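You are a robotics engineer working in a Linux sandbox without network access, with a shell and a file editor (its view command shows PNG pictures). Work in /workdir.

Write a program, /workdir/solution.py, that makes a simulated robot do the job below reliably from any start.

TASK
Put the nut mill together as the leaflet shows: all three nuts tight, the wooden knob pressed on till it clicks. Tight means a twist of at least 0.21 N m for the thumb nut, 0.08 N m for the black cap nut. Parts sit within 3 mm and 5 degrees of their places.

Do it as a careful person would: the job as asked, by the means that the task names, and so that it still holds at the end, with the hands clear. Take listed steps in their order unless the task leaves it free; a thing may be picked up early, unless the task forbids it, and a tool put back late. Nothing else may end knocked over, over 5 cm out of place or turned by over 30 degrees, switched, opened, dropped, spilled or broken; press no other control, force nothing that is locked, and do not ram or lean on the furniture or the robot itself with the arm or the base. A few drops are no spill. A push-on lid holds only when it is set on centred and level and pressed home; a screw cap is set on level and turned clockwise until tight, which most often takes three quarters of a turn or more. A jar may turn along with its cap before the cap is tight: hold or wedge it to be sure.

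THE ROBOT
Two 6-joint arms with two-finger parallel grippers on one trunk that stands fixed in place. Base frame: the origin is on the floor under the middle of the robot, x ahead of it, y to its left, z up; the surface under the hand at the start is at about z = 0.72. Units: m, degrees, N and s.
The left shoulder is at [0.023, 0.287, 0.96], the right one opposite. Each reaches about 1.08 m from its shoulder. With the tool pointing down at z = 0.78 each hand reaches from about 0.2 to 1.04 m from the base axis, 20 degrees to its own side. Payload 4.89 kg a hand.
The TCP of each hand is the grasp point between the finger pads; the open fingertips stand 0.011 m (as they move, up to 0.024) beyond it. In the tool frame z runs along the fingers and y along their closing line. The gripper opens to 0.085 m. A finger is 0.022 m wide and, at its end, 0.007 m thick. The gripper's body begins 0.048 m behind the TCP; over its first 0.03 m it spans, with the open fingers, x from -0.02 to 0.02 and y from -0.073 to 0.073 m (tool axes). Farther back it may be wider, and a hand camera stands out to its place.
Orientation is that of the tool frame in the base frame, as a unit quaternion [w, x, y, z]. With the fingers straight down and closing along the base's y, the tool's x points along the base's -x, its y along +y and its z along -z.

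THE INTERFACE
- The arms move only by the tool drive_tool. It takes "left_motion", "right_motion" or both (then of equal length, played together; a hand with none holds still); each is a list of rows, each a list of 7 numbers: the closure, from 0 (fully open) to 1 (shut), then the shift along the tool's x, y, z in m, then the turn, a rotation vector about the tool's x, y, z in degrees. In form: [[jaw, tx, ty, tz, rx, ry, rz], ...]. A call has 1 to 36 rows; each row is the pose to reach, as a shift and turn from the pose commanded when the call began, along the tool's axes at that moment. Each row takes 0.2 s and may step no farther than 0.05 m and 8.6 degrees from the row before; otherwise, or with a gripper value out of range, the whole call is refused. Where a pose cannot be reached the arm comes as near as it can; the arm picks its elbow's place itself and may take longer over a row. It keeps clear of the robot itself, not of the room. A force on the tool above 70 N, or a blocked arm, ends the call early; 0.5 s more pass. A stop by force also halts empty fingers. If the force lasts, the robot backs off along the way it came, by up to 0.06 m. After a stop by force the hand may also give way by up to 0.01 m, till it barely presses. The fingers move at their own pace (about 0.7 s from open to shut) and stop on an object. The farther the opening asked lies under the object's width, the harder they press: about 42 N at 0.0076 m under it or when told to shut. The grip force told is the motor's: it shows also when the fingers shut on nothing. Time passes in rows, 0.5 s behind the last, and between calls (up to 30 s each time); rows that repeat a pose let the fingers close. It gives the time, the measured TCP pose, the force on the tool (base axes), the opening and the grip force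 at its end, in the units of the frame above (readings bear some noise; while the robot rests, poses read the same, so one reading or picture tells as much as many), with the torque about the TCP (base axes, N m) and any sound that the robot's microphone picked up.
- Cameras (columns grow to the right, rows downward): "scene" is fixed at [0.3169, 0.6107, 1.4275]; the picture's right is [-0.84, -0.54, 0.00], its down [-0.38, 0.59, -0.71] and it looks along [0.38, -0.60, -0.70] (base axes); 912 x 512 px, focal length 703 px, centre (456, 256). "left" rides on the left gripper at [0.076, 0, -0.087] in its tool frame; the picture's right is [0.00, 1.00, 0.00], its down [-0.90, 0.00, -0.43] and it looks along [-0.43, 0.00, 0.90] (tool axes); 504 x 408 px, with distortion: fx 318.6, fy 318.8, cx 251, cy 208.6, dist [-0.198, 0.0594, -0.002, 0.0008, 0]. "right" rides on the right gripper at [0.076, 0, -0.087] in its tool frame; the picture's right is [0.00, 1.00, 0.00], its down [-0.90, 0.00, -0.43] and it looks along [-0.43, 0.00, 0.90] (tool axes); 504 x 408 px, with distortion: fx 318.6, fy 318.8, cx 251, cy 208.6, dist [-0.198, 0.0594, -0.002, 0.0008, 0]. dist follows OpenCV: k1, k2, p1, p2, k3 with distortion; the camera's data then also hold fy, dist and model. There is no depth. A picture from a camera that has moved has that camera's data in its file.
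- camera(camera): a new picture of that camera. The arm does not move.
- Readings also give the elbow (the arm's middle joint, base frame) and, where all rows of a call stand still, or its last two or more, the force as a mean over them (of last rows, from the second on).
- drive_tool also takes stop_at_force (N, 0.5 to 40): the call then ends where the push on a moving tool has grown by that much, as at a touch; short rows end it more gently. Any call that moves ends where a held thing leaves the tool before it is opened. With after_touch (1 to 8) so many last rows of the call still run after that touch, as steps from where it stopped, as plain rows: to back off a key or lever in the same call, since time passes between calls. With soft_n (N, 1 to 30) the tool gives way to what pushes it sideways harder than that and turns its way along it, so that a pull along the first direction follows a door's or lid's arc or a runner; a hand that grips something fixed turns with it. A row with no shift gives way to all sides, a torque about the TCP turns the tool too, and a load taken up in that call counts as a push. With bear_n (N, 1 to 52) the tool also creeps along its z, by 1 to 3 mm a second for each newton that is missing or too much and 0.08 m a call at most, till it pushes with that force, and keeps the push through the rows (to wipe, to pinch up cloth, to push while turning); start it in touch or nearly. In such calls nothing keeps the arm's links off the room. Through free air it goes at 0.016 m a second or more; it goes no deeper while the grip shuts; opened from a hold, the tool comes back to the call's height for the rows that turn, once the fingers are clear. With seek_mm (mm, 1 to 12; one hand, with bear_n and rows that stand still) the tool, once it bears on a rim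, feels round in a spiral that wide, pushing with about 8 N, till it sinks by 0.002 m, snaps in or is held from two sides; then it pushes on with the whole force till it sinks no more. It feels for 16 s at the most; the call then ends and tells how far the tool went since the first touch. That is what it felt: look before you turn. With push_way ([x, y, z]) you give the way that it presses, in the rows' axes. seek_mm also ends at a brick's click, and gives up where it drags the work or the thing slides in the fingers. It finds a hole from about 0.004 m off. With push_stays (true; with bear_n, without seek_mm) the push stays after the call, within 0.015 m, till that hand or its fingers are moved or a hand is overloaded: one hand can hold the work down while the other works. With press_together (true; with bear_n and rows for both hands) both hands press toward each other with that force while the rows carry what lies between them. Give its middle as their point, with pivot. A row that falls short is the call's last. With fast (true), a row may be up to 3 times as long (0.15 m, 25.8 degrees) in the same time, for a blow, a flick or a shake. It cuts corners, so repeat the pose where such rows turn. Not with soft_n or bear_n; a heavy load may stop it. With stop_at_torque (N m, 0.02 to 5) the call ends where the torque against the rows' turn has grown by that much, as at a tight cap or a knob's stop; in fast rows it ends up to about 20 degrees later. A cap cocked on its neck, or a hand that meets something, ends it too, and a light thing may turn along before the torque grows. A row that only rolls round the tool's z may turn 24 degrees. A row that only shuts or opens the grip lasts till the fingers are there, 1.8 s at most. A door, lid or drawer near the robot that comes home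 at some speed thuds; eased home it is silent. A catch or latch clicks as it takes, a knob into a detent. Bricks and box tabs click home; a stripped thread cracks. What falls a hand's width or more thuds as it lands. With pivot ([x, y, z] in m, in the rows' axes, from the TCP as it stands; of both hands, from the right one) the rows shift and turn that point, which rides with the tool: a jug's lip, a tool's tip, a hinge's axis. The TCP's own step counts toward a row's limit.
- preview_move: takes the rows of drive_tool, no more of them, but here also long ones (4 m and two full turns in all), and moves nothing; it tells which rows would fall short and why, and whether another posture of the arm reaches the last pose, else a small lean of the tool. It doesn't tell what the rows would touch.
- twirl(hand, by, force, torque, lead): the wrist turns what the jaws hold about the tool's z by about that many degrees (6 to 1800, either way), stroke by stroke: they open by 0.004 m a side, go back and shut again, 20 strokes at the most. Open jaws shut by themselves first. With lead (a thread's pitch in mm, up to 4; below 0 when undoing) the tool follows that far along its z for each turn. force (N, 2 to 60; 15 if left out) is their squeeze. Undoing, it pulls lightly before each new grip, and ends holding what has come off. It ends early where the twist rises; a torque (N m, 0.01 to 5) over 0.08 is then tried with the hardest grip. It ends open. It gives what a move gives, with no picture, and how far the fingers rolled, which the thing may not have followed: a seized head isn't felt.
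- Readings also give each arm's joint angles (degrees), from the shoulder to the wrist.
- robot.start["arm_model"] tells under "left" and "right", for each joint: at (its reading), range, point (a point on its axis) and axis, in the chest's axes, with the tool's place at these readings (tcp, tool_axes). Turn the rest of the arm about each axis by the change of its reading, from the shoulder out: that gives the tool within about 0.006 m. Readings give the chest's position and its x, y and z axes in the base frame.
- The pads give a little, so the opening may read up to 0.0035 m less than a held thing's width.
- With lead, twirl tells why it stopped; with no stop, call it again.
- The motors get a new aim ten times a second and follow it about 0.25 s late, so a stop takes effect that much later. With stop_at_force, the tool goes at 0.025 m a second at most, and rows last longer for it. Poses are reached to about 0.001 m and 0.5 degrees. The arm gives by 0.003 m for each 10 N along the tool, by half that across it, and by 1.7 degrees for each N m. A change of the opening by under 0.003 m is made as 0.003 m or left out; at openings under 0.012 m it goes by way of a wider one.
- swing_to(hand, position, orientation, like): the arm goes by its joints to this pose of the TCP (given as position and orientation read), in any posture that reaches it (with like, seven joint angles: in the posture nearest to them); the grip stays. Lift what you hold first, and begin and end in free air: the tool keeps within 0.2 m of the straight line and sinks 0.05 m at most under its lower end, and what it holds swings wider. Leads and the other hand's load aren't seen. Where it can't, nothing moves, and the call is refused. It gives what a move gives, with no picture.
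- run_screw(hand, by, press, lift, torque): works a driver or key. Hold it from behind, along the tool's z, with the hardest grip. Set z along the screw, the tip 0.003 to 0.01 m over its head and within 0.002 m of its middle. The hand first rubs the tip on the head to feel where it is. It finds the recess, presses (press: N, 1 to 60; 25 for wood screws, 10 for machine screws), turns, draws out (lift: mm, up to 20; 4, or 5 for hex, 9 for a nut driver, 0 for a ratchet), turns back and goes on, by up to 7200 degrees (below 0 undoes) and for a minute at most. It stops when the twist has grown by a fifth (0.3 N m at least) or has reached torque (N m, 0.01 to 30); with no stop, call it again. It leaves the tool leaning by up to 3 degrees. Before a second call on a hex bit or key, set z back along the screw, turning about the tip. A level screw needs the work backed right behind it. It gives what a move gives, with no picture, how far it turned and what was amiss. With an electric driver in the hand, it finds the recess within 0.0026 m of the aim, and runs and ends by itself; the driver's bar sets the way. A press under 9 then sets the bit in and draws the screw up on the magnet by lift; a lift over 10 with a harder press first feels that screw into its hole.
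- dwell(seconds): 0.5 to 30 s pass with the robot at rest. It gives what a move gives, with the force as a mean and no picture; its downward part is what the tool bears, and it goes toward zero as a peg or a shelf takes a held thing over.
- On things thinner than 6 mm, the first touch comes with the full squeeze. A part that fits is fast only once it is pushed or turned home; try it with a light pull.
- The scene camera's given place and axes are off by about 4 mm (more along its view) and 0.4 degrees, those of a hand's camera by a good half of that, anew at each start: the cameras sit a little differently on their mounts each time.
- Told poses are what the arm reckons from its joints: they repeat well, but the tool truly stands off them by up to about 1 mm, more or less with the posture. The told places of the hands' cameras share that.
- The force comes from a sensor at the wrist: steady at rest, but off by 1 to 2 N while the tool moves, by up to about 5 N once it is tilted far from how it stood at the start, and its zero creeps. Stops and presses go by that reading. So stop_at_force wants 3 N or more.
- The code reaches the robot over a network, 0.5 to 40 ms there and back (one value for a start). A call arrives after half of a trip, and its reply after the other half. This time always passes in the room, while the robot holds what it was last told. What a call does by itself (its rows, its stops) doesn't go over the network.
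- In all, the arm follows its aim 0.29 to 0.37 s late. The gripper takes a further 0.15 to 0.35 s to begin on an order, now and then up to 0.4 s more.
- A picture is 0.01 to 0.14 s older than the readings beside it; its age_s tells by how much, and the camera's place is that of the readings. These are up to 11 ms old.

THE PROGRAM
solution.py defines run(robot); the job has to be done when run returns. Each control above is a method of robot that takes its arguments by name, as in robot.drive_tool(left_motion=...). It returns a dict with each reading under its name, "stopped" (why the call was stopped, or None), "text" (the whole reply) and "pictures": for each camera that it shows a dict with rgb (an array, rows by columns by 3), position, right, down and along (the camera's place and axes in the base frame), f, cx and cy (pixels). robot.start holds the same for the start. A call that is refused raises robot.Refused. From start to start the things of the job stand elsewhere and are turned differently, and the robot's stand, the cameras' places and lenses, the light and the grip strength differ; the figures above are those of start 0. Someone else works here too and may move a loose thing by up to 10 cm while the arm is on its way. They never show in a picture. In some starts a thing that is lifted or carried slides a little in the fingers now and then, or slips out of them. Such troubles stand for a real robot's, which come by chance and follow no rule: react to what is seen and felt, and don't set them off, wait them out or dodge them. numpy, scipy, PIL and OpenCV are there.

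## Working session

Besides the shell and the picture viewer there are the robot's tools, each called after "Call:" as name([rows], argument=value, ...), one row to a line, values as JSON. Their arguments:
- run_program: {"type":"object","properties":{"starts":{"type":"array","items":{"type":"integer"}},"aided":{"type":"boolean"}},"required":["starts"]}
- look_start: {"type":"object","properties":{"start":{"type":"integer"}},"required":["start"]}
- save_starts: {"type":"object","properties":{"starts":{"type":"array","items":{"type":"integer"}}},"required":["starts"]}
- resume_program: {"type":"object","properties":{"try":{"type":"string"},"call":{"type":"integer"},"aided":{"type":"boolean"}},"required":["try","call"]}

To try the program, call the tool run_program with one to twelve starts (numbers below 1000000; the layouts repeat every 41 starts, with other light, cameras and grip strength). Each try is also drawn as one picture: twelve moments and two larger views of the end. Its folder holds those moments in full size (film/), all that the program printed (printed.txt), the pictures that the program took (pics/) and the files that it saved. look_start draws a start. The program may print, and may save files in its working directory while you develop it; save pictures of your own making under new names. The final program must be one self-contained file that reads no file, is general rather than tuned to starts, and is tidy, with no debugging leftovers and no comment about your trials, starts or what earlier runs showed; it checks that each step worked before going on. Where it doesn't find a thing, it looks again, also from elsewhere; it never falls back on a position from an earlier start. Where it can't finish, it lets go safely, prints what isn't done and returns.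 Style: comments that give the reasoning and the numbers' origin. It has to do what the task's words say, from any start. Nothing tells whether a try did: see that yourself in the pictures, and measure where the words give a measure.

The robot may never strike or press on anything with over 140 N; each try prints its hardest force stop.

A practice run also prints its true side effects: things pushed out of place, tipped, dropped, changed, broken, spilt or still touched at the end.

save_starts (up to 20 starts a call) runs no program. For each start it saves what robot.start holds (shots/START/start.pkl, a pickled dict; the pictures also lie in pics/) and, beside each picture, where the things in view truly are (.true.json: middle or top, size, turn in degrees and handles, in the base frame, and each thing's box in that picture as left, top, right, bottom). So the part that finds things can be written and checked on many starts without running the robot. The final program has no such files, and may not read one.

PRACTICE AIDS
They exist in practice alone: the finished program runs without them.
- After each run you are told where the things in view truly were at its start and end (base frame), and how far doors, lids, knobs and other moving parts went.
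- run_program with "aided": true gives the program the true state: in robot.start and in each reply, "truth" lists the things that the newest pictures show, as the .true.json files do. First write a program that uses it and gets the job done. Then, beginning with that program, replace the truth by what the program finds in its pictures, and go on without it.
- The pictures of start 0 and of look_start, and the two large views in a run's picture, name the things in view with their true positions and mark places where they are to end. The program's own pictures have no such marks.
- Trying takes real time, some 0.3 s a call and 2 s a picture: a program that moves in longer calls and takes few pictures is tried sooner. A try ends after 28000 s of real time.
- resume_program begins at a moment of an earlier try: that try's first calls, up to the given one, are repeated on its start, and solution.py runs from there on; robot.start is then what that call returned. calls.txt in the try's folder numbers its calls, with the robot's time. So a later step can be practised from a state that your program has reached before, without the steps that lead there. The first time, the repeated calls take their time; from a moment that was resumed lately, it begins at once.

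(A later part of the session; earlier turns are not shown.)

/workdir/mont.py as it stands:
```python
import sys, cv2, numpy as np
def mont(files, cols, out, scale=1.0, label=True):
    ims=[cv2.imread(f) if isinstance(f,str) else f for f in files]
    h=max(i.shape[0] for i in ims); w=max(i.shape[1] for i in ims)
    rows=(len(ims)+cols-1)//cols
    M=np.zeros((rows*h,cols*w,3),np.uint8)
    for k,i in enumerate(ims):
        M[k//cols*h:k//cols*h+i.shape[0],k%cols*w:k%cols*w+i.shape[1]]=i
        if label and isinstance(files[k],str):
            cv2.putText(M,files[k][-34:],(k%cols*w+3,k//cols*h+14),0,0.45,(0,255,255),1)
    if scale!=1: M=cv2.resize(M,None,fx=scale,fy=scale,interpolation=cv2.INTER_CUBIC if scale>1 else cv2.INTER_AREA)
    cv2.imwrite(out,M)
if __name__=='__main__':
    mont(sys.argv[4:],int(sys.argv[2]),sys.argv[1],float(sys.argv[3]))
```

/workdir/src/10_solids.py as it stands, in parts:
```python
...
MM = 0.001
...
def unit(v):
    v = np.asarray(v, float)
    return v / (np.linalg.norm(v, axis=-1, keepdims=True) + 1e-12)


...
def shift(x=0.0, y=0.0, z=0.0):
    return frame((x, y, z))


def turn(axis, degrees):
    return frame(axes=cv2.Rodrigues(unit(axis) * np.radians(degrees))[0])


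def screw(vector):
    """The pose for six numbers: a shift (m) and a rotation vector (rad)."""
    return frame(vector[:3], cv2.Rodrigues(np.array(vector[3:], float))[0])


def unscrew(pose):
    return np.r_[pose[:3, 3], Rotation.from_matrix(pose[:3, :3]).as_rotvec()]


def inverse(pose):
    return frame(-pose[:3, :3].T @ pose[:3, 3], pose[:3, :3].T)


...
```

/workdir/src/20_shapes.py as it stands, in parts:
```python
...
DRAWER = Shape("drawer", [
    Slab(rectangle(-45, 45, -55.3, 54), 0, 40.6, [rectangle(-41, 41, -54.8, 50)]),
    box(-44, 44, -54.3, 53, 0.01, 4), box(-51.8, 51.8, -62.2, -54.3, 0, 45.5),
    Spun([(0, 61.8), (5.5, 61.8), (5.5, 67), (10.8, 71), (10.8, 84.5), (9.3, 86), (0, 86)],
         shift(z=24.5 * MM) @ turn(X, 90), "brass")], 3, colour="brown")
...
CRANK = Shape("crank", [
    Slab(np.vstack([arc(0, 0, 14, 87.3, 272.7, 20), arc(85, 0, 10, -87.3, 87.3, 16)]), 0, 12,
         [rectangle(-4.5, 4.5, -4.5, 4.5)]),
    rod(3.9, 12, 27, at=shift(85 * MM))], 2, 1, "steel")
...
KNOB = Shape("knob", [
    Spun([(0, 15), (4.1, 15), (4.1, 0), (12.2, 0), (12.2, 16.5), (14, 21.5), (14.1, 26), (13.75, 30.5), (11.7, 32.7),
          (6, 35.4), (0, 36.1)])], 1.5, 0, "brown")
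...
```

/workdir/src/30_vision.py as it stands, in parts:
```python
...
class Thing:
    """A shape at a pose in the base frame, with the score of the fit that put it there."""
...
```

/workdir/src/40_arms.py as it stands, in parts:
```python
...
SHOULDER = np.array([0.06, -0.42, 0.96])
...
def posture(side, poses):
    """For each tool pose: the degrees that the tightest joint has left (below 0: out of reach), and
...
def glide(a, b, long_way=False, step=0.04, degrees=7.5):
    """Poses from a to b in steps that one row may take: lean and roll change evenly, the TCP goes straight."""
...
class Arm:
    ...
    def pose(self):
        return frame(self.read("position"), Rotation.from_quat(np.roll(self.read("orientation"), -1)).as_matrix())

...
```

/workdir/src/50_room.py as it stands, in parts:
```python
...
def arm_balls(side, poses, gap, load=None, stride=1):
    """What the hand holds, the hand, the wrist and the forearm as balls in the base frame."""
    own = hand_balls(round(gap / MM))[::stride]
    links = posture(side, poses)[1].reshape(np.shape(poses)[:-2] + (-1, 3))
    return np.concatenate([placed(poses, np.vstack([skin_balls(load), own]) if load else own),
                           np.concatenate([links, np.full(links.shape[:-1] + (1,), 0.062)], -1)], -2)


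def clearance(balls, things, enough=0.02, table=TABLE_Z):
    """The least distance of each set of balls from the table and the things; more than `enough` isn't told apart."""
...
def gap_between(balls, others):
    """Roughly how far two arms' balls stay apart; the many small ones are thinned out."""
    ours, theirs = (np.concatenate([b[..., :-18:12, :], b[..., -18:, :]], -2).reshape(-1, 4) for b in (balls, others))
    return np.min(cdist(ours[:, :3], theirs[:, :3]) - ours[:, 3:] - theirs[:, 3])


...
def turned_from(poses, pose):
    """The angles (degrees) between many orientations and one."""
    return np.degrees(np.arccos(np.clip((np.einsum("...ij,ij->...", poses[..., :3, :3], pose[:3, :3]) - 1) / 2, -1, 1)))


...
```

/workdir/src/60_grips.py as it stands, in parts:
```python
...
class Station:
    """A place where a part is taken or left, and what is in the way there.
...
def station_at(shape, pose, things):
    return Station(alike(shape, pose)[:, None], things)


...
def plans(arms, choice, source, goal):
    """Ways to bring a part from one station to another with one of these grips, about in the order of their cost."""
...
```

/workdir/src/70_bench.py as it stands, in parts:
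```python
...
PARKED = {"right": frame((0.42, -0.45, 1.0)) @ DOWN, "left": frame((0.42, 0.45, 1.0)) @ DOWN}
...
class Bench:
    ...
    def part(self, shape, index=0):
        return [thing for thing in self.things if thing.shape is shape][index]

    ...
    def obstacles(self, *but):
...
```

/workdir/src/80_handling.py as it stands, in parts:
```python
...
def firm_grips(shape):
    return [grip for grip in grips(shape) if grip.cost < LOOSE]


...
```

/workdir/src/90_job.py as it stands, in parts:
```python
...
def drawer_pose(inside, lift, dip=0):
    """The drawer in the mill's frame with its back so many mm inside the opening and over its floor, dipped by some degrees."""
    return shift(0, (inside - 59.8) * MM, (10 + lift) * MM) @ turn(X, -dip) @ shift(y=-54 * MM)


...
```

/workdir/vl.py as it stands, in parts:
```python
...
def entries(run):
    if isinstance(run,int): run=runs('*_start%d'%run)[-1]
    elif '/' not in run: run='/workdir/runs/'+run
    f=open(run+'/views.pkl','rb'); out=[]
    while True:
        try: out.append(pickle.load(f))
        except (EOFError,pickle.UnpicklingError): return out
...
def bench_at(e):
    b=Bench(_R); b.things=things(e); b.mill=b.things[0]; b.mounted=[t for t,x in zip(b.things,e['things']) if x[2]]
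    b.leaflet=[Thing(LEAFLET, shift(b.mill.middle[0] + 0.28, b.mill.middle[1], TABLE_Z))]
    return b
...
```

```bash
cd /workdir && cat src/90_job.py; cat t32.py vl.py tl.sh
```

```text
# ---------------------------------------------------------------- working on parts that are in the mill

def easiest(bench, arms, options, gaps, things):
    """Arms with options that they can carry out, the easiest first. An option is a list of tool poses."""
    costs = np.array([strain(arm.side, options, gaps, things).max(1) for arm in arms])
    for side, k in zip(*np.unravel_index(np.argsort(costs, axis=None)[:np.isfinite(costs).sum()], costs.shape)):
        yield arms[side], options[k]


def go_to_easiest(bench, options, gaps, things):
    """Brings a hand to the first pose of the easiest option; gives the arm and the option."""
    for arm, poses in itertools.islice(easiest(bench, bench.arms, np.array(options), gaps, things), 20):
        if bench.try_to_go(arm, poses[0], gaps[0]):
            return arm, poses
    raise Trouble("neither hand gets there")


# Tool poses, seen from the tip of the shut fingers.
POKES = [turn(Z, toward) @ turn(Y, lean) @ turn(Z, roll - toward) @ DOWN @ shift(z=-fingertip(0))
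         for lean in (0, 15, 30) for toward in range(0, 360, 45 if lean else 360) for roll in range(0, 360, 45)]


def from_above(width):
    """Grips across something upright, seen from the floor that it stands on; the pads' lower corners stay 2.5 mm over that."""
    return [shift(z=(2.5 + 11 * np.sin(np.radians(abs(lean)))) * MM) @ turn(Y, lean) @ DOWN @ shift(z=-fingertip(width))
            for lean in (0, 15, -15, 30, -30)]


# ---------------------------------------------------------------- the drawer

DRAWER_HOME = shift(0, -5.5 * MM, 10 * MM)
LANE = Shape("drawer's lane", [box(-60, 60, -200, -60, 9, 70), box(-25, 25, -225, -190, 20, 70)], 20)


def drawer_pose(inside, lift, dip=0):
    """The drawer in the mill's frame with its back so many mm inside the opening and over its floor, dipped by some degrees."""
    return shift(0, (inside - 59.8) * MM, (10 + lift) * MM) @ turn(X, -dip) @ shift(y=-54 * MM)


def insert_drawer(bench):
    """Puts the drawer in as far as the finger inside it allows: then it is more than half in and can't tip out."""
    drawer, mill = bench.part(DRAWER), bench.mill
    lane = Thing(LANE, mill.pose)
    for part in bench.loose(drawer):
        if clearance(skin_balls(part), [lane], table=-np.inf) < 0:
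            clear_away(bench, part, [lane])
    bench.locate(drawer)
    # It has 4.4 mm of play in height. It enters with its back dipped, which keeps its front above the boards' pegs.
    way = np.array([drawer_pose(-10, 20, 4), drawer_pose(-10, 1.8, 4), drawer_pose(16, 1.8, 4), drawer_pose(36, 2.2),
                    drawer_pose(64, 1.5)])
    arm = take(bench, drawer, (mill.pose @ way)[None], [lane]).arm
    insert(bench, arm, mill, way, 4 * MM)
    let_go(bench, arm)
    drawer.pose = mill.pose @ drawer_pose(64, 0)
    bench.mounted.append(drawer)


def fit_drawer(bench):
    drawer, mill = bench.part(DRAWER), bench.mill
    if drawer not in bench.mounted:
        insert_drawer(bench)
    # The knob's end is 86 mm before the drawer's middle; the shut fingers are up to 14 mm thick on that side.
    start, end = (apply(inverse(mill.pose), drawer.pose[:3, 3])[1] - 0.112, DRAWER_HOME[1, 3] - 0.1)
    options = [[mill.pose @ shift(0, y, 0.029) @ poke for y in (start, end)] for poke in POKES]
    arm, (first, last) = go_to_easiest(bench, options, (0,), bench.obstacles(drawer))
    inward = mill.pose[:3, 1]
    arm.move(frame(0.012 * inward) @ last, step=2 * MM, stop_at_force=5)
    arm.move(frame(-0.015 * inward) @ arm.aim)
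    drawer.pose = mill.pose @ DRAWER_HOME
    view = bench.look_at(arm, apply(drawer.pose, (0, -0.06, 0.03)), 0.25, aslant(unit(inward - 2 * Z), 0))
    bench.refit_mill(view)
    shifted = [shift(*(-out * MM * inward)) @ drawer.pose for out in range(0, 50, 5)]
    drawer.pose, score = max((fit(DRAWER, pose, [view], (0.5, 4, 0.05, 0.05, 0.05, 0.5), [mill], at=pose) for pose in shifted),
                             key=lambda pair: pair[1])
    if score < 0.15:
        bench.mounted.remove(drawer)
    if score < 0.15 or apart(drawer.pose, mill.pose @ DRAWER_HOME)[0] > 2 * MM:
        raise Trouble("the drawer isn't shut")


# ---------------------------------------------------------------- the nuts

PITCH = 1.25 * MM
NUT_WIDTH, NUT_OPENING = 0.0296, 0.038

# `grip` is the tool's pose at the start of a stroke, seen from the nut's seat; `span` the degrees that a stroke may have.
Twirl = collections.namedtuple("Twirl", "speed arm grip span step")


def best_twirl(arms, centre, things, other=None):
    """The arm and the grip that turn an upright nut fastest. `other`: the balls of the other arm, if it is near."""
    best = None
    for k, grip in enumerate(from_above(NUT_WIDTH)):
        # The robot allows 24 degrees a row for a roll about the tool's own axis, and 8.6 for any other turn.
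        step, poses = 8 if k else 22, np.array([turn(Z, -angle) @ grip for angle in range(0, 360, 10)])
        for arm in arms:
            tools = frame(centre) @ poses
            usable = np.isfinite(strain(arm.side, tools, (NUT_OPENING, NUT_WIDTH), things))
            usable &= posture(arm.side, tools @ STANDOFF)[0] > 2
            if other is not None:
                usable &= [gap_between(balls, other) > 15 * MM for balls in arm_balls(arm.side, tools, NUT_OPENING)]
            for first in np.flatnonzero(usable & ~np.roll(usable, 1)):
                span = 10 * (np.argmin(np.roll(usable, -first)) - 1)
                speed = span / (0.4 * span / step + 5)  # there and back at 0.2 s a row, and 5 s for the jaws
                if span >= 30 and (not best or speed > best.speed):
                    best = Twirl(speed, arm, poses[first], span, step)
        if best and best.span > 200:
            break
    return best


class Spanner:
    """A hand round a nut. Angles count clockwise from the start of the stroke."""

    def __init__(self, bench, twirl, nut, seat, angle=0, lead=PITCH):
        """Puts the open jaws round the nut, whose seat is so many mm high."""
        if not twirl:
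            raise Trouble(f"neither hand can turn the {nut.shape.name}")
        self.arm, self.twirl, self.angle, self.lead = twirl.arm, twirl, angle, lead
        self.centre = np.r_[nut.pose[:2, 3], bench.mill.pose[2, 3] + seat * MM]
        bench.go(self.arm, self.pose(angle) @ STANDOFF, NUT_OPENING)
        bench.refit_mill(self.arm.look())
        self.centre[:2] = nut.pose[:2, 3]
        close_in(self.arm, self.pose(angle))

    def pose(self, angle):
        # Each stroke follows the thread down to the same height; the pads are long enough for the nut at any height.
        return frame(self.centre + Z * self.lead * (self.twirl.span - angle) / 360) @ turn(Z, -angle) @ self.twirl.grip

    def turn_to(self, angle, **options):
        angle = np.clip(angle, 0, self.twirl.span)
        angles = np.linspace(self.angle, angle, 2 + int(abs(angle - self.angle) / self.twirl.step))
        stopped = self.arm.drive([self.pose(each) for each in angles[1:]], **options)
        self.angle = (15 - heading(self.arm.aim @ inverse(self.twirl.grip))) % 360 - 15 if stopped else angle
        return stopped

    def grip(self):
        self.arm.set_jaws(0)
        return holds(self.arm, NUT_WIDTH)

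    def release(self):
        self.arm.set_jaws(NUT_OPENING)

    def twist(self):
        return self.arm.twist(self.centre)

    def stroke(self, torque):
        """Turns to the end of the stroke or until the twist has grown by `torque`: briskly while the nut runs
        free, then in steps of 3 degrees. Gives the twist that falls away as the jaws open."""
        idle, wary = self.twist(), 0
        while self.angle < self.twirl.span - 1 and self.twist() - idle < torque:
            if wary:
                self.turn_to(self.angle + 3)
                wary -= self.twist() - idle < 0.05
            else:
                wary = 5 if self.turn_to(self.twirl.span, stop_at_torque=0.08) else 0
        loaded = self.twist()
        self.release()
        return loaded - self.twist()


def tighten(bench, twirl, nut, seat, least):
    """Screws a nut down to its seat (mm high) and to well over the least twist (N m) that counts as tight."""
    spanner, turned = Spanner(bench, twirl, nut, seat), 0
    while turned < 12 * 360:  # the threads have under 8 turns
        if not spanner.grip():
            bench.mounted.remove(nut)
            nut.score = 0.0
            raise Trouble(f"the {nut.shape.name} has come off")
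        twist = spanner.stroke(least + 0.09)  # the reading is good to about 0.03 N m
        if twist > least + 0.05:
            break
        turned += max(spanner.angle, 60)
        spanner.turn_to(0)
    else:
        raise Trouble(f"the {nut.shape.name} doesn't get tight")
    back_off(spanner.arm)
    nut.pose[2, 3] = spanner.centre[2]
    height = height_above(bench, nut, nut.pose, spanner.arm.look())
    if height is not None and height > 2.5 * MM:
        raise Trouble(f"the {nut.shape.name} is stuck on its thread")


def fit_thumb_nut(bench, index, x):
    nut = bench.part(NUT, index)
    mount(bench, nut, 161, 169, 2.5, x)  # it slides down the stud to where the thread begins
    centre = apply(bench.mill.pose, (x * MM, 0, 0.154))
    tighten(bench, best_twirl(bench.arms, centre, bench.obstacles(nut)), nut, 154, 0.21)


# ---------------------------------------------------------------- the crank, its cap nut and its knob

def square_shaft(bench):
    """Turns the shaft's square parallel to the mill. The jaws do that as they shut on it, unless they meet two
    corners; then they try again at another angle."""
    shaft, floor = bench.part(SHAFT), bench.mill.pose @ shift(z=0.176)
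    options = [[floor @ turn(Z, spin) @ grip @ STANDOFF, floor @ turn(Z, spin) @ grip, floor @ turn(Z, spin + 24) @ grip]
               for grip in from_above(8.6 * MM) for spin in range(0, 360, 90)]
    arm, (_, *poses) = go_to_easiest(bench, options, (0.022, 8.6 * MM), bench.obstacles(shaft))
    bench.refit_mill(arm.look())
    straight, askew = bench.mill.pose @ shift(z=0.176) @ inverse(floor) @ np.array(poses)
    for pose in (straight, askew):
        close_in(arm, pose)
        arm.set_jaws(0)
        squared = 7.8 * MM < arm.gap < 10 * MM  # 8.6 across the flats, 12.2 across the corners, 7.5 on the thread
        arm.drive(between(arm.aim, straight, 3 * MM))
        arm.set_jaws(0.022)
        if squared:
            return back_off(arm)
    raise Trouble("the shaft's square can't be felt")


def fit_crank(bench):
    square_shaft(bench)
    mount(bench, bench.part(CRANK), 176, SHAFT_TOP)


def find_crank(bench):
    """Looks which way the crank points; gives the degrees from the mill's x, counter-clockwise."""
    crank, hub = bench.part(CRANK), bench.mill.pose @ shift(z=0.176)
    view = bench.look_at(bench.arms[0], hub[:3, 3], 0.27, aslant(-Z, 14))
    bench.refit_mill(view)
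    hub = bench.mill.pose @ shift(z=0.176)
    fits = [fit(CRANK, hub @ turn(Z, yaw), [view], (0.5, 0.5, 0.05, 0.3, 3, 5), widths=(6, 3, 1.5, 0.6), at=hub @ turn(Z, yaw))
            for yaw in range(0, 360, 6)]
    crank.pose = max(fits, key=lambda pair: pair[1])[0]
    refit_crank(bench, view)
    return heading(inverse(hub) @ crank.pose)


def block_crank(bench, centre, things):
    """Puts one hand's shut fingers into the crank's path, since the shaft would turn along with the cap nut.
    Gives the other hand's way to turn the nut."""
    pointing = heading(inverse(bench.mill.pose) @ bench.part(CRANK).pose)
    tools = [bench.mill.pose @ turn(Z, pointing - ahead) @ shift(0.072, 0, 0.177) @ turn(Y, lean) @ turn(Z, roll) @ DOWN
             @ shift(z=-fingertip(0)) for ahead in range(30, 331, 15) for lean in (45, 58) for roll in range(0, 360, 90)]
    options, found = np.array([[tool @ STANDOFF, tool] for tool in tools]), []
    for arm in bench.arms:
        for _, poses in itertools.islice(easiest(bench, [arm], options, (0,), bench.obstacles()), 0, 60, 3):
            twirl = best_twirl([bench.other(arm)], centre, things, arm_balls(arm.side, poses[1], 0))
            if twirl:
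                found.append((twirl, arm, poses))
    for twirl, arm, (outside, inside) in sorted(found, key=lambda option: -option[0].speed)[:10]:
        if bench.try_to_go(arm, outside, 0):
            close_in(arm, inside)
            bench.busy = arm
            return twirl
    raise Trouble("neither hand can hold the crank")


def fit_cap(bench):
    cap = bench.part(CAP)
    mount(bench, cap, 196, SHAFT_TOP, 2.5)
    find_crank(bench)
    things = bench.obstacles(cap, bench.part(CRANK))
    twirl = block_crank(bench, apply(bench.mill.pose, (0, 0, 0.188)), things)
    tighten(bench, twirl, cap, 188, 0.08)
    bench.park(twirl.arm)
    back_off(bench.busy)
    bench.busy = None


def point_crank(bench):
    """Turns the crank by its cap nut until it points along the mill's x, as in the leaflet."""
    cap, crank = bench.part(CAP), bench.part(CRANK)
    for _ in range(6):
        off = find_crank(bench)
        if abs(off) < 2.5:
            return
        twirl = best_twirl(bench.arms, cap.pose[:3, 3], bench.obstacles(cap, crank))
        spanner = Spanner(bench, twirl, cap, 188, 0 if off > 0 or not twirl else twirl.span, 0)
        start = spanner.angle
        if spanner.grip():
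            spanner.turn_to(start + off)
        spanner.release()
        back_off(spanner.arm)
        swept = about(crank.pose[:3, 3], turn(Z, start - spanner.angle))
        for part in [crank] + [part for part in bench.mounted if part.shape is KNOB]:
            part.pose = swept @ part.pose
    raise Trouble("the crank doesn't stay where it is put")


def fit_knob(bench):
    knob, crank = bench.part(KNOB), bench.part(CRANK)
    for arm in bench.arms:
        arm.sounds = arm.sounds if knob in bench.mounted else ""
    mount(bench, knob, 12, 27, 9, 85, crank)  # it needs only to stand on the pin
    if not any("click" in arm.sounds for arm in bench.arms):
        top = apply(knob.pose, (0, 0, 0.036))
        options = [[frame(top + above * Z) @ poke for above in (0.03, 0)] for poke in POKES]
        arm, (above, pressed) = go_to_easiest(bench, options, (0,), bench.obstacles(knob))
        arm.move(pressed, step=3 * MM, stop_at_force=5)
        for force in (15, 30, 42, 52):  # push fits take 5 to 45 N
            if "click" not in arm.sounds:
                arm.press(-Z, force, 8)
        arm.move(above)
        if "click" not in arm.sounds:
            raise Trouble("the knob doesn't click")


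# ---------------------------------------------------------------- the job

# The leaflet's steps in their order. Heights are in mm above the mill's underside.
STEPS = [
    ("find the parts", Bench.survey),
    ("drawer", fit_drawer),
    ("grinding ring", lambda bench: mount(bench, bench.part(RING), 80, 92)),
    ("hopper", lambda bench: mount(bench, bench.part(HOPPER), 91.5, 104)),
    ("grinding shaft", lambda bench: mount(bench, bench.part(SHAFT), SHAFT_SEAT, 126)),
    ("bridge", lambda bench: mount(bench, bench.part(BRIDGE), 146, SHAFT_TOP)),
    ("first thumb nut", lambda bench: fit_thumb_nut(bench, 0, 63)),
    ("second thumb nut", lambda bench: fit_thumb_nut(bench, 1, -63)),
    ("bush", lambda bench: mount(bench, bench.part(BUSH), 146.5, SHAFT_TOP)),
    ("collar", lambda bench: mount(bench, bench.part(COLLAR), 164, SHAFT_TOP)),
    ("crank", fit_crank),
    ("cap nut", fit_cap),
    ("crank turned for the knob", point_crank),
    ("knob", fit_knob),
    ("crank as in the leaflet", point_crank)]


def persist(bench, name, step, tries=5):
    """Does a step; after trouble it frees the hands, looks where the mill is and begins the step again."""
    for attempt in range(tries):
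        try:
            if attempt:
                recover(bench)
                if bench.mill:
                    bench.check_mill()
            step(bench)
            return True
        except Trouble as trouble:
            print(f"{name}: {trouble}")
    return False


def run(robot):
    bench = Bench(robot)
    for number, (name, step) in enumerate(STEPS):
        if not persist(bench, name, step):
            print("Not done:", ", ".join(name for name, _ in STEPS[number:]))
            with contextlib.suppress(Trouble):
                recover(bench)
            break
    else:
        print("The nut mill is put together.")
    for arm in bench.arms:
        with contextlib.suppress(Trouble):
            bench.park(arm)
from vl import *
def show(b,part,ways,n=6):
    th=b.obstacles(part); source,goal=station_at(part.shape,part.pose,th),Station(ways,th); t=time.time()
    ch=firm_grips(part.shape)
    for arm in b.arms: print(arm.side,'source ok',sum(np.isfinite(c.min()) for c in source.strains(arm,ch)),'goal ok',sum(np.isfinite(c.min()) for c in goal.strains(arm,ch)),'of',len(ch))
    for plan in itertools.islice(plans(b.arms,ch,source,goal),n):
        t=time.time(); print(plan.arm.side,'%.1f'%plan.cost,plan.grip.pose[:3,3]*1000,'lean %.0f %.0f'%(leaning(plan.start@plan.grip.pose),leaning(plan.way[-1]@plan.grip.pose)),why(b,part,plan),'%.1fs'%(time.time()-t))
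E=entries(60); b=bench_at(E[23]); print(p6(b.mill.pose))
way = np.array([drawer_pose(-10, 20, 4), drawer_pose(-10, 1.8, 4), drawer_pose(16, 1.8, 4), drawer_pose(36, 2.2), drawer_pose(64, 1.5)])
show(b,b.part(DRAWER),(b.mill.pose@way)[None])
for t in b.things: print(t.shape.name, apply(inverse(b.mill.pose),t.middle)*1000, '%.1f'%(1000*clearance(skin_balls(Thing(DRAWER,b.mill.pose@way[0])),[t],table=-9)))
E=entries(57)
for n in(106,110):
  b=bench_at(E[n]); k=b.part(KNOB); cr=b.part(CRANK); print(p6(inverse(b.mill.pose)@cr.pose),k.middle,k.axis)
  ends=np.array([shift(.085,0,.051),shift(.085,0,.020)]); show(b,k,np.array([cr.pose@ends@turn(Z,15*j) for j in range(24)]))
"""helpers for the views.pkl logs"""
import glob,pickle,sys,os,time
exec(''.join(open(f).read() for f in sorted(glob.glob('/workdir/src/[0-9]*.py'))))
from mont import mont
np.set_printoptions(precision=1,suppress=True,linewidth=170)
BYNAME={s.name:s for s in (MILL,LEFT_BOARD,RIGHT_BOARD,DRAWER,RING,HOPPER,SHAFT,BRIDGE,NUT,BUSH,COLLAR,CRANK,CAP,KNOB)}
NAMES={'bush':'white bush','collar':'blue collar','cap nut':'black cap nut','crank':'mill crank','hopper':'red hopper','drawer':'catch drawer','bridge':'black bridge','knob':'wooden knob','parts board':'mill parts board'}
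def runs(pat='*'): return sorted(os.path.dirname(f) for f in glob.glob('/workdir/runs/%s/views.pkl'%pat))
def entries(run):
    if isinstance(run,int): run=runs('*_start%d'%run)[-1]
    elif '/' not in run: run='/workdir/runs/'+run
    f=open(run+'/views.pkl','rb'); out=[]
    while True:
        try: out.append(pickle.load(f))
        except (EOFError,pickle.UnpicklingError): return out
def view(e,mount=None,gain=None):
    v=View(dict(e['meta'],rgb=cv2.imdecode(e['png'],1)),e['pose'],e['mount'] if mount is None else mount,e['gain'] if gain is None else gain,e['gap']); v.n=e['n']; return v
def things(e): return [Thing(BYNAME[n],p.copy()) for n,p,m in e['things']]
def truth(e,name,near=None):
    c=[t for t in e['truth'] if t['name']==NAMES.get(name,name)]
    return min(c,key=lambda t:0 if near is None else np.linalg.norm(near-t['centre'])) if c else None
def p6(pose): return unscrew(pose)*np.repeat((1000,57.296),3)
def draw(view,things,scale=2,crop=None,others=(),gamma=.7,size=None,label=None):
    im=(255*(view.rgb[...,::-1]/255)**gamma).astype(np.uint8)
    im=cv2.resize(im,None,fx=scale,fy=scale,interpolation=cv2.INTER_CUBIC)
    for t in things:
        P,T,w=outline_in(view,t,[o for o in others if o is not t])
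        px=(view.pixels(apply(t.pose,P))+.5)*scale-.5
        for (u,v),ww in zip(px,w): cv2.circle(im,(int(u*16),int(v*16)),12,(0,255,0) if ww>.8 else (255,0,255),-1,cv2.LINE_AA,4)
    if crop:
        c=(view.pixels(things[0].middle)*scale).astype(int); h=int(crop*scale/2)
        im=cv2.copyMakeBorder(im,h,h,h,h,0); c=np.clip(c,0,view.size*scale); im=im[c[1]:c[1]+2*h,c[0]:c[0]+2*h]
    if size: im=cv2.resize(im,(size,size*im.shape[0]//im.shape[1]),interpolation=cv2.INTER_AREA)
    im=cv2.rotate(im,cv2.ROTATE_180)
    if label: cv2.putText(im,label,(4,16),0,.5,(0,255,255),1,cv2.LINE_AA)
    return im
def sheet(ims,cols,path='/workdir/v/a.png'):
    ims=list(ims)+[ims[0]*0]*(-len(ims)%cols); cv2.imwrite(path,np.vstack([np.hstack(ims[k:k+cols]) for k in range(0,len(ims),cols)]))
class _R:
    start={s+k:v for s in('left','right') for k,v in dict(_position=(0.42,.45 if s=='left' else -.45,1.0),_orientation=(0,0,1,0),_finger_gap=.0854).items()}
def bench_at(e):
    b=Bench(_R); b.things=things(e); b.mill=b.things[0]; b.mounted=[t for t,x in zip(b.things,e['things']) if x[2]]
    b.leaflet=[Thing(LEAFLET, shift(b.mill.middle[0] + 0.28, b.mill.middle[1], TABLE_Z))]
    return b
def why(b,part,plan):
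    arm, grip, things = plan.arm, plan.grip, b.obstacles(part)
    take, leave = plan.start @ grip.pose, plan.way @ grip.pose
    straight = between(take, take @ STANDOFF, 0.01) + between(leave[-1], leave[-1] @ STANDOFF, 0.01)
    straight += [pose for a, c in zip(leave, leave[1:]) for pose in between(a, c, 0.01)]
    above = leave[0] if len(leave) > 1 else shift(z=0.025) @ leave[0]
    L=Thing(part.shape, inverse(grip.pose))
    return dict(reach=arm.reaches(straight),clear='%.1f'%(1000*clearance(arm_balls(arm.side, np.array(straight), grip.opening), things).min()),carry=bool(b.way(arm, take, above, grip.width,L , things)),
       ends=1000*clearance(arm_balls(arm.side,np.array([take,above]),grip.width,L),things),come=bool(b.way(arm, arm.aim, take @ STANDOFF, grip.opening, None, things + [part])))
#!/bin/bash
# tl.sh RUN_START from [to]: trace excerpt
f=$(ls -d runs/*_start$1 | tail -1)/trace.txt; [[ $1 == *_* ]] && f=runs/$1/trace.txt
sed -n "/===== $2/,/^ *$2.* cpu /p" $f | sed -e 's/stopped in row \([0-9]*\) ([a-z]* hand): the /r\1 /' -e 's/; th.*//' -e 's/  */ /g' -e 's/\[ /[/g' -e 's/ \]/]/g' -e 's/fit_[a-z_]*\///' -e 's/mount\///' -e 's/take\/pick\/pick/pick/' -e 's/locate\/look_closely\/look_at/closely/' -e 's/changed by as much as was asked//' | grep -v "^ view" | cut -c1-${3:-170}
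```

```bash
cd /workdir && cat > t33.py <<'EOF'
from vl import *
def dbg(b,part,plan):
    arm, grip, things = plan.arm, plan.grip, b.obstacles(part)
    start, leave = plan.start @ grip.pose, plan.way @ grip.pose
    goal = leave[0] if len(leave) > 1 else shift(z=0.025) @ leave[0]
    load=Thing(part.shape, inverse(grip.pose)); side=arm.side; gap=grip.width
    other=arm_balls(b.other(arm).side,PARKED[b.other(arm).side],0.08)
    home = SHOULDER * (1, -1 if side == "left" else 1, 1)
    ends = np.array([start, goal])
    tight = clearance(arm_balls(side, ends, gap, load), things); print(side,'tight',tight*1000,start[:3,3],goal[:3,3])
    def raised(pose, height, inward):
        pull = unit((home - pose[:3, 3]) * (1, 1, 0)) * inward
        return shift(pull[0], pull[1], max(0, height - pose[2, 3])) @ pose
    for inward, height in itertools.product((0,), np.arange(min(start[2, 3], goal[2, 3]), 1.12, 0.05)):
        corners = [raised(start, height, inward), raised(goal, height, inward)]
        for long_way in (False, True):
            up, across, down = glide(start, corners[0]), glide(*corners, long_way), glide(corners[1], goal)
            rows=up+across+down
            if posture(side, rows)[0].min() > 0:
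                poses = np.array(rows + [a @ screw(unscrew(inverse(a) @ b) / 2) for a, b in zip([start] + rows, rows)])
                away = np.array([np.linalg.norm(poses[:, :2, 3] - end[:2, 3], axis=1) + MM * turned_from(poses, end) for end in ends])
                room = np.minimum(15 * MM, np.min(tight[:, None] - 1.5 * MM + 0.5 * away, axis=0))
                balls = arm_balls(side, poses, gap, load); c=clearance(balls, things); k=np.argmin(c-room)
                who=min(things,key=lambda t:clearance(balls[k],[t],table=-9)).shape.name
                print('  h %.3f'%height,long_way,len(up),len(across),len(down),'worst',k%len(rows),'%.1f room %.1f'%(c[k]*1000,room[k]*1000),who,'other %.3f'%gap_between(balls,other),'low %.3f'%balls[away.min(0) > 0.04, :, 2].min())
                break
        else: print('  h %.3f'%height,'no reach')
def show(b,part,ways,n=2):
    th=b.obstacles(part); source,goal=station_at(part.shape,part.pose,th),Station(ways,th)
    for plan in itertools.islice(plans(b.arms,firm_grips(part.shape),source,goal),n): dbg(b,part,plan)
E=entries(60); b=bench_at(E[23])
way = np.array([drawer_pose(-10, 20, 4), drawer_pose(-10, 1.8, 4), drawer_pose(16, 1.8, 4), drawer_pose(36, 2.2), drawer_pose(64, 1.5)])
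show(b,b.part(DRAWER),(b.mill.pose@way)[None])
E=entries(57)
b=bench_at(E[106]); k=b.part(KNOB); cr=b.part(CRANK)
ends=np.array([shift(.085,0,.051),shift(.085,0,.020)]); show(b,k,np.array([cr.pose@ends@turn(Z,15*j) for j in range(24)]))
EOF
python t33.py
```

```text
left tight [0.7 7.6] [0.8 0.3 0.8] [ 0.6 -0.1  0.8]
  h 0.787 False 1 10 1 worst 6 -13.7 room 15.0 mill body other 0.262 low 0.730
  h 0.837 False 2 10 1 worst 7 -11.5 room 15.0 mill body other 0.257 low 0.771
  h 0.887 False 3 10 2 worst 8 5.0 room 15.0 mill body other 0.244 low 0.821
  h 0.937 False 4 10 4 worst 9 8.2 room 15.0 mill body other 0.232 low 0.871
  h 0.987 False 6 10 5 worst 20 5.3 room 6.1 mill body other 0.227 low 0.921
  h 1.037 False 7 10 6 worst 22 5.3 room 6.1 mill body other 0.227 low 0.971
  h 1.087 False 8 10 7 worst 24 5.2 room 6.1 mill body other 0.227 low 1.021
left tight [0.7 7.6] [0.7 0.2 0.8] [ 0.6 -0.1  0.8]
  h 0.787 False 1 10 1 worst 7 -13.2 room 15.0 mill body other 0.225 low 0.730
  h 0.837 False 2 10 1 worst 7 -11.5 room 15.0 mill body other 0.220 low 0.771
  h 0.887 False 3 10 2 worst 8 4.2 room 15.0 mill body other 0.210 low 0.821
  h 0.937 False 4 10 4 worst 9 7.3 room 15.0 mill body other 0.195 low 0.871
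  h 0.987 False 6 10 5 worst 20 5.3 room 6.1 mill body other 0.189 low 0.921
  h 1.037 False 7 10 6 worst 22 5.3 room 6.1 mill body other 0.189 low 0.971
  h 1.087 False 8 10 7 worst 24 5.2 room 6.1 mill body other 0.189 low 1.021
```

```bash
cd /workdir && sed -i 's/^E=entries(60).*//; s/^show(b,b.part(DRAWER).*//; s/E\[106\]/E[110]/' t33.py && python t33.py; ./tl.sh 57 "knob" 150 | head -70
```

```text
right tight [ 0.3 12. ] [ 0.6 -0.2  0.8] [ 0.7 -0.1  1. ]
  h 0.758 False 1 24 1 worst 20 -5.8 room 15.0 crank other 0.518 low 0.763
  h 0.808 False 2 24 1 worst 19 -5.1 room 15.0 crank other 0.518 low 0.805
  h 0.858 False 3 24 1 worst 21 -3.3 room 15.0 crank other 0.518 low 0.846
  h 0.908 False 4 24 1 worst 23 -0.1 room 15.0 crank other 0.518 low 0.888
  h 0.958 False 6 24 1 worst 28 5.6 room 15.0 crank other 0.518 low 0.928
  h 1.008 False 7 24 1 worst 31 9.1 room 15.0 crank other 0.515 low 0.969
  h 1.058 False 8 24 3 worst 34 9.1 room 15.0 crank other 0.514 low 1.019
  h 1.108 False 9 24 4 worst 36 9.1 room 15.0 crank other 0.514 low 1.069
right tight [ 0.3 12. ] [ 0.6 -0.2  0.8] [ 0.7 -0.1  1. ]
  h 0.758 True 1 38 1 worst 28 -6.0 room 15.0 crank other 0.516 low 0.753
  h 0.808 True 2 38 1 worst 31 -6.0 room 15.0 crank other 0.516 low 0.797
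  h 0.858 True 3 38 1 worst 31 -3.5 room 15.0 crank other 0.516 low 0.841
  h 0.908 True 4 38 1 worst 32 -2.2 room 15.0 crank other 0.516 low 0.886
  h 0.958 True 6 38 1 worst 38 3.4 room 15.0 crank other 0.516 low 0.930
  h 1.008 True 7 38 1 worst 45 9.0 room 15.0 crank other 0.513 low 0.969
  h 1.058 True 8 38 3 worst 48 9.0 room 15.0 crank other 0.512 low 1.019
  h 1.108 True 9 38 4 worst 50 9.0 room 15.0 crank other 0.512 low 1.069
===== knob
1114.7 r [433.4 -69.3 91.] off [-0.7 0.9 -0.3] 0.1d F [-0.9 -0.1 -0.4] Mz 0.00 gap 84.7 closely 
1117.9 r [467.4 -110.8 75.5] off [-0.3 0.3 -0.3] 0.3d F [-1.8 -1.2 0.5] Mz -0.03 gap 84.7 closely 
 settle knob [104, 105] score 0.49 [438.5 -72.6 13.7] ERR [0.3 -0.4 -0.2] tilt 108/108
 settle knob [104, 105] score 0.49 [438.5 -72.6 13.7] ERR [0.3 -0.4 -0.2] tilt 108/108
 PLAN knob right cost 1.8/1.1 width 28 lean 18 -> 5 grip [-17.9 0. 26.]
1134.7 r [461.9 -51.4 83.7] off [0.2 -0. -0.1] 0.4d F [-0.7 -0.3 -0.3] Mz -0.04 gap 40.0 take/set_aside/pick/pick/go 
 fit knob pick [106] score 0.50 moved [0. -0.1 0.] 0.0d ERR [0.3 -0.6 -0.2] tilt 108/108
1138.0 r [448. -63.2 27.9] off [0.7 0.3 0.] 0.2d F [-0.8 -0.8 -0.2] Mz -0.05 gap 40.0 take/set_aside/pick/pick/close_in 
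1139.5 r [448.1 -63.2 28.] off [0.7 0.2 0.1] 0.2d F [-1.1 -0.6 -0.6] Mz -0.05 gap 27.5 take/set_aside/pick/pick/set_jaws 
 fit knob refit_load [107] score 0.39 moved [0.4 0.4 0.] 0.0d ERR [-0.3 -1.1 -0.1] tilt 108/109
 fit knob refit_load [107] score 0.46 moved [-1.2 0.3 1.2] 1.9d ERR [-0.1 -1.2 -2.5] tilt 110/109
1143.5 r [167.8 -94.7 60.8] off [0.1 0.2 -0.2] 0.2d F [-0.7 -0.8 -1.] Mz 0.00 gap 27.5 take/set_aside/put_down/carry/go 
1146.3 r [168. -95.3 36.4] off [-0.4 -0.1 2.8] 0.3d F [-0.2 -0.5 0.8] Mz 0.03 gap 27.5 take/set_aside/put_down STOP r10 force on the tool 
1147.6 r [168. -95.2 36.4] off [0.1 0. 0.] 0.5d F [-0.7 0. -0.3] Mz 0.02 gap 40.0 take/set_aside/put_down/let_go/set_jaws 
1149.2 r [163.8 -98.2 95.2] off [-0.1 0.4 0.4] 0.3d F [-0.4 -1. -0.4] Mz 0.02 gap 40.0 take/set_aside/put_down/let_go/back_off 
1150.7 r [157.2 -100.9 96.2] off [0.2 -0. 0.7] 0.5d F [-0.7 -0.6 -0.8] Mz 0.00 gap 40.0 take/closely 
1152.2 r [157.1 -101. 95.5] off [0. 0.1 -0.3] 0.2d F [-0.8 -0.6 -0.7] Mz 0.02 gap 85.3 take/closely/set_jaws 
1155.0 r [215.2 -100.2 75.6] off [-0.2 0.1 0.] 0.4d F [-1.2 -1.2 0.8] Mz -0.14 gap 85.3 take/closely 
 settle knob [108, 109] score 0.50 [161.7 -99.2 18.6] ERR [0.4 -0.7 0.4] tilt 84/85
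 settle knob [108, 109] score 0.50 [161.8 -99.2 18.4] ERR [0.4 -0.9 0.2] tilt 84/85
 PLAN knob right cost 2.1/1.0 width 28 lean 54 -> 30 grip [-12.6 0. 35.9]
1187.9 r [214.8 -62. 66.7] off [-0.1 0.2 0.1] 0.3d F [-0.7 -0.5 0.4] Mz -0.14 gap 40.0 take/set_aside/pick/pick/go 
 fit knob pick [110] score 0.48 moved [-0.3 0.4 -0.] 0.0d ERR [0.1 -0.5 0.2] tilt 84/85
1191.6 r [175. -89.7 32.3] off [0.4 -0.1 -0.1] 0.3d F [-0.8 -0.7 0.2] Mz -0.16 gap 40.0 take/set_aside/pick/pick/close_in 
1193.1 r [174.9 -89.8 32.4] off [0.3 0. -0.] 0.1d F [-0.5 -0.6 0.] Mz -0.12 gap 27.5 take/set_aside/pick/pick/set_jaws 
 fit knob refit_load [111] score 0.40 moved [0.4 0. -0.3] 0.0d ERR [0.5 -0.4 -1.1] tilt 85/85
 fit knob refit_load [111] score 0.44 moved [-0.1 0. -1.2] 1.5d ERR [-0.5 0.8 -3.1] tilt 81/85
1199.6 r [-185.6 -65.6 62.8] off [0.6 -0.5 -0.3] 0.3d F [-1.4 -0.5 -1.3] Mz 0.14 gap 27.5 take/set_aside/put_down/carry/go 
1202.4 r [-185.8 -65. 40.] off [1.2 -0.4 4.3] 0.4d F [-1.1 0.1 0.1] Mz 0.09 gap 27.5 take/set_aside/put_down STOP r10 force on the tool 
1203.7 r [-185.8 -65. 40.] off [0. 0. 0.] 0.0d F [-1.2 -0.4 -1.] Mz 0.09 gap 40.0 take/set_aside/put_down/let_go/set_jaws 
1205.2 r [-210.6 -81.6 90.6] off [-0.5 -0. -0.] 0.5d F [-0.8 -0.2 -1.5] Mz 0.04 gap 40.0 take/set_aside/put_down/let_go/back_off 
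1210.1 r [416.6 -291.7 271.7] off [0.7 -0.1 0.2] 0.2d F [-0.7 0.4 -0.5] Mz 0.00 gap 40.0 take/closely/park/go 
1213.4 l [-173.1 -67.9 102.2] off [-0.7 0.1 -0.] 0.1d F [0.8 0.4 0.4] Mz 0.01 gap 0.0 take/closely 
1215.3 l [-173.3 -67.8 102.4] off [-0.2 0.2 0.2] 0.1d F [0.6 0.6 0.4] Mz 0.01 gap 85.3 take/closely/set_jaws 
1218.2 l [-201.2 -11. 84.6] off [0.6 0.8 0.7] 0.3d F [0.4 0.6 1.8] Mz -0.04 gap 85.3 take/closely 
 settle knob [112, 113] score 0.40 [-176.7 -58.9 22.5] ERR [-0.1 1. -0.] tilt 0/0
 settle knob [112, 113] score 0.40 [-176.6 -58.9 22.5] ERR [-0.2 1. -0.] tilt 0/0
 PLAN knob right cost 0.4/0.4 width 28 lean 0 -> 0 grip [-0. 0. 40.9]
1249.7 l [-468. -272.7 270.9] off [-0.6 -0.8 1.1] 0.2d F [0.8 0.2 -0.3] Mz 0.00 gap 85.3 take/set_aside/pick/pick/go/park/go 
1254.2 r [-176.2 -59.7 102.5] off [-1. -0.2 -0.9] 0.4d F [-1. -0.8 -0.1] Mz -0.01 gap 40.0 take/set_aside/pick/pick/go 
 fit knob pick [114] score 0.46 moved [-0.1 -0.5 -0.] 0.0d ERR [-0.3 0.4 -0.] tilt 0/0
1257.5 r [-175.8 -58.5 43.9] off [0.4 -0.2 -0.9] 0.2d F [-1.1 -0.6 -0.3] Mz 0.00 gap 40.0 take/set_aside/pick/pick/close_in 
1258.8 r [-175.7 -58.5 43.9] off [0.4 -0.3 -0.9] 0.2d F [-1.2 -1. 0.] Mz 0.00 gap 28.1 take/set_aside/pick/pick/set_jaws 
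 fit knob refit_load [115] score 0.25 moved [0.7 -0.2 0.] 0.0d ERR [0.5 0.2 -0.] tilt 0/0
 fit knob refit_load [115] score 0.26 moved [1. 0.1 -0.9] 1.7d ERR [2.3 0.6 -2.3] tilt 3/0
1260.4 r [-174.9 -59.8 66.9] off [-0.4 -0.4 -0.1] 0.2d F [-0.7 -0.6 -0.8] Mz -0.01 gap 28.1 take/set_aside/put_down/carry/go 
1263.2 r [-175. -59.5 44.1] off [-0.1 -0.4 4.5] 0.2d F [-0.2 -0.6 0.7] Mz 0.02 gap 28.1 take/set_aside/put_down STOP r10 force on the tool 
1264.5 r [-175. -59.5 44.] off [0. 0. -0.1] 0.0d F [-0.4 -0.6 -1.] Mz 0.02 gap 40.0 take/set_aside/put_down/let_go/set_jaws 
1266.2 r [-175. -59.2 102.2] off [0.1 -0.2 -0.4] 0.0d F [-0.5 -0.4 -0.7] Mz 0.00 gap 40.0 take/set_aside/put_down/let_go/back_off 
1270.8 r [417.2 -291. 268.2] off [1.4 -0.7 -3.4] 0.5d F [-0.4 -0.1 -0.2] Mz 0.00 gap 40.0 take/closely/park/go 
1274.2 l [-172.7 -69. 102.1] off [-0.4 -0.4 -0.2] 0.3d F [1.2 0.9 0.3] Mz 0.00 gap 85.3 take/closely 
1277.0 l [-200.2 -13.5 84.4] off [-0.4 -0.2 0.4] 0.3d F [0.6 0.6 1.6] Mz -0.05 gap 85.3 take/closely 
 settle knob [116, 117] score 0.39 [-175.9 -60. 22.4] ERR [-0.2 0.2 -0.1] tilt 0/0
 settle knob [116, 117] score 0.39 [-175.9 -60. 22.4] ERR [-0.2 0.2 -0.1] tilt 0/0
 PLAN knob right cost 0.4/0.4 width 28 lean 0 -> 0 grip [-0. 0. 40.9]
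1310.4 l [-467.7 -272.4 269.4] off [-0.3 -1.1 -0.5] 0.3d F [0.8 1. -0.2] Mz 0.00 gap 85.3 take/set_aside/pick/pick/go/park/go 
1315.0 r [-175.4 -60.4 102.6] off [-0.6 -0.2 -0.8] 0.2d F [-0.6 -0.4 0.3] Mz 0.00 gap 40.0 take/set_aside/pick/pick/go 
 fit knob pick [118] score 0.45 moved [0.3 -0.7 -0.] 0.0d ERR [0.1 -0.5 -0.1] tilt 0/0
1318.3 r [-174.9 -59.6 44.6] off [0. -0.2 -0.2] 0.3d F [-1.1 -0.9 0.2] Mz 0.03 gap 40.0 take/set_aside/pick/pick/close_in 
1319.8 r [-174.9 -59.6 44.6] off [0. -0.2 -0.2] 0.3d F [-1.1 -1.2 -0.2] Mz 0.02 gap 27.5 take/set_aside/pick/pick/set_jaws 
 fit knob refit_load [119] score 0.25 moved [0.4 0.1 -0.] 0.0d ERR [0.4 -0.4 -0.1] tilt 0/0
 fit knob refit_load [119] score 0.27 moved [0.6 0.4 -0.8] 1.9d ERR [2.2 -0.1 -2.3] tilt 3/0
1321.4 r [-174.9 -59.5 67.4] off [-0.1 -0.3 -0.4] 0.3d F [-1.1 -0.5 -0.8] Mz 0.01 gap 27.5 take/set_aside/put_down/carry/go 
1324.2 r [-175. -59.4 44.6] off [0. -0.3 4.2] 0.4d F [-0.9 -0.7 0.5] Mz 0.01 gap 27.5 take/set_aside/put_down STOP r10 force on the tool 
1325.5 r [-175. -59.4 44.6] off [0. 0. 0.] 0.6d F [-1.3 -0.5 0.2] Mz 0.02 gap 40.0 take/set_aside/put_down/let_go/set_jaws 
1327.1 r [-174.8 -59.2 103.5] off [-0.1 0.1 0.3] 0.3d F [-0.7 -0.8 -0.5] Mz 0.01 gap 40.0 take/set_aside/put_down/let_go/back_off 
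1331.7 r [416.4 -291.6 269.6] off [0.8 0.1 -1.9] 0.3d F [-1.1 0.1 -0.3] Mz 0.00 gap 40.0 take/closely/park/go 
1335.1 l [-172.5 -68.5 102.5] off [-0.1 -0.7 0.4] 0.1d F [0.5 0.9 -0.1] Mz -0.02 gap 85.3 take/closely 
1338.0 l [-200.5 -12.7 84.3] off [0.2 -0.1 0.6] 0.2d F [0.1 0.4 1.9] Mz -0.05 gap 85.3 take/closely 
```

```bash
cd /workdir && cat > t34.py <<'EOF'
from vl import *
for s in (56,57,65):
    E=entries(s)
    for e in E[20::12]+E[-1:]:
        print(s,e['n'],' '.join('%s %.0e'%(n[:5],abs(p[:3,:3].T@p[:3,:3]-np.eye(3)).max()) for n,p,m in e['things'] if n in('mill body','crank','knob','thumb nut')))
EOF
python t34.py
```

```text
56 20 mill  2e-15 crank 2e-16 thumb 4e-16 thumb 4e-16 knob 2e-16
56 32 mill  5e-14 crank 2e-16 thumb 4e-16 thumb 4e-16 knob 2e-16
56 44 mill  5e-13 crank 2e-16 thumb 4e-16 thumb 4e-16 knob 2e-16
56 56 mill  1e-11 crank 2e-16 thumb 1e-11 thumb 4e-16 knob 2e-16
56 68 mill  4e-10 crank 2e-16 thumb 2e-10 thumb 3e-10 knob 2e-16
56 80 mill  3e-09 crank 4e-16 thumb 2e-09 thumb 3e-09 knob 2e-16
56 92 mill  8e-07 crank 5e-06 thumb 5e-07 thumb 7e-07 knob 2e-16
56 104 mill  2e-04 crank 2e-03 thumb 1e-04 thumb 2e-04 knob 2e-11
56 109 mill  2e-04 crank 6e-03 thumb 1e-04 thumb 2e-04 knob 9e-03
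57 20 mill  2e-15 crank 4e-16 thumb 7e-16 thumb 3e-16 knob 8e-16
57 32 mill  6e-14 crank 4e-16 thumb 7e-16 thumb 3e-16 knob 8e-16
57 44 mill  5e-13 crank 4e-16 thumb 7e-16 thumb 3e-16 knob 8e-16
57 56 mill  1e-11 crank 4e-16 thumb 2e-11 thumb 3e-16 knob 8e-16
57 68 mill  4e-10 crank 4e-16 thumb 4e-10 thumb 4e-10 knob 8e-16
57 80 mill  3e-09 crank 2e-16 thumb 3e-09 thumb 3e-09 knob 8e-16
57 92 mill  8e-07 crank 2e-06 thumb 8e-07 thumb 8e-07 knob 8e-16
57 104 mill  5e-02 crank 3e-01 thumb 5e-02 thumb 5e-02 knob 8e-16
57 116 mill  5e-02 crank 3e-01 thumb 5e-02 thumb 5e-02 knob 8e-12
57 128 mill  1e-01 crank 4e-01 thumb 1e-01 thumb 1e-01 knob 2e-11
57 140 mill  1e-01 crank 4e-01 thumb 1e-01 thumb 1e-01 knob 2e-11
57 152 mill  3e-01 crank 5e-01 thumb 3e-01 thumb 3e-01 knob 1e-15
57 159 mill  3e-01 crank 5e-01 thumb 3e-01 thumb 3e-01 knob 2e-11
65 20 mill  4e-16 crank 4e-16 thumb 3e-16 thumb 4e-16 knob 6e-16
65 32 mill  1e-14 crank 4e-16 thumb 3e-16 thumb 4e-16 knob 6e-16
65 44 mill  1e-13 crank 4e-16 thumb 3e-16 thumb 4e-16 knob 6e-16
65 56 mill  1e-12 crank 4e-16 thumb 1e-11 thumb 4e-16 knob 6e-16
65 68 mill  3e-12 crank 4e-16 thumb 2e-16 thumb 4e-16 knob 6e-16
65 80 mill  8e-11 crank 4e-16 thumb 9e-11 thumb 2e-11 knob 6e-16
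65 92 mill  2e-10 crank 8e-12 thumb 2e-10 thumb 4e-10 knob 6e-16
65 104 mill  2e-10 crank 8e-12 thumb 2e-10 thumb 4e-10 knob 8e-12
65 116 mill  7e-10 crank 8e-12 thumb 7e-10 thumb 9e-10 knob 8e-12
65 128 mill  2e-08 crank 8e-12 thumb 2e-08 thumb 2e-08 knob 8e-12
65 140 mill  5e-07 crank 5e-06 thumb 5e-07 thumb 6e-07 knob 8e-12
65 152 mill  1e-03 crank 4e-03 thumb 1e-03 thumb 1e-03 knob 2e-11
65 164 mill  1e-03 crank 4e-03 thumb 1e-03 thumb 1e-03 knob 4e-16
65 176 mill  1e-03 crank 4e-03 thumb 1e-03 thumb 1e-03 knob 7e-16
65 188 mill  3e-03 crank 7e-03 thumb 3e-03 thumb 4e-03 knob 7e-16
65 200 mill  3e-03 crank 7e-03 thumb 3e-03 thumb 4e-03 knob 6e-16
65 208 mill  3e-03 crank 7e-03 thumb 3e-03 thumb 4e-03 knob 3e-16
```

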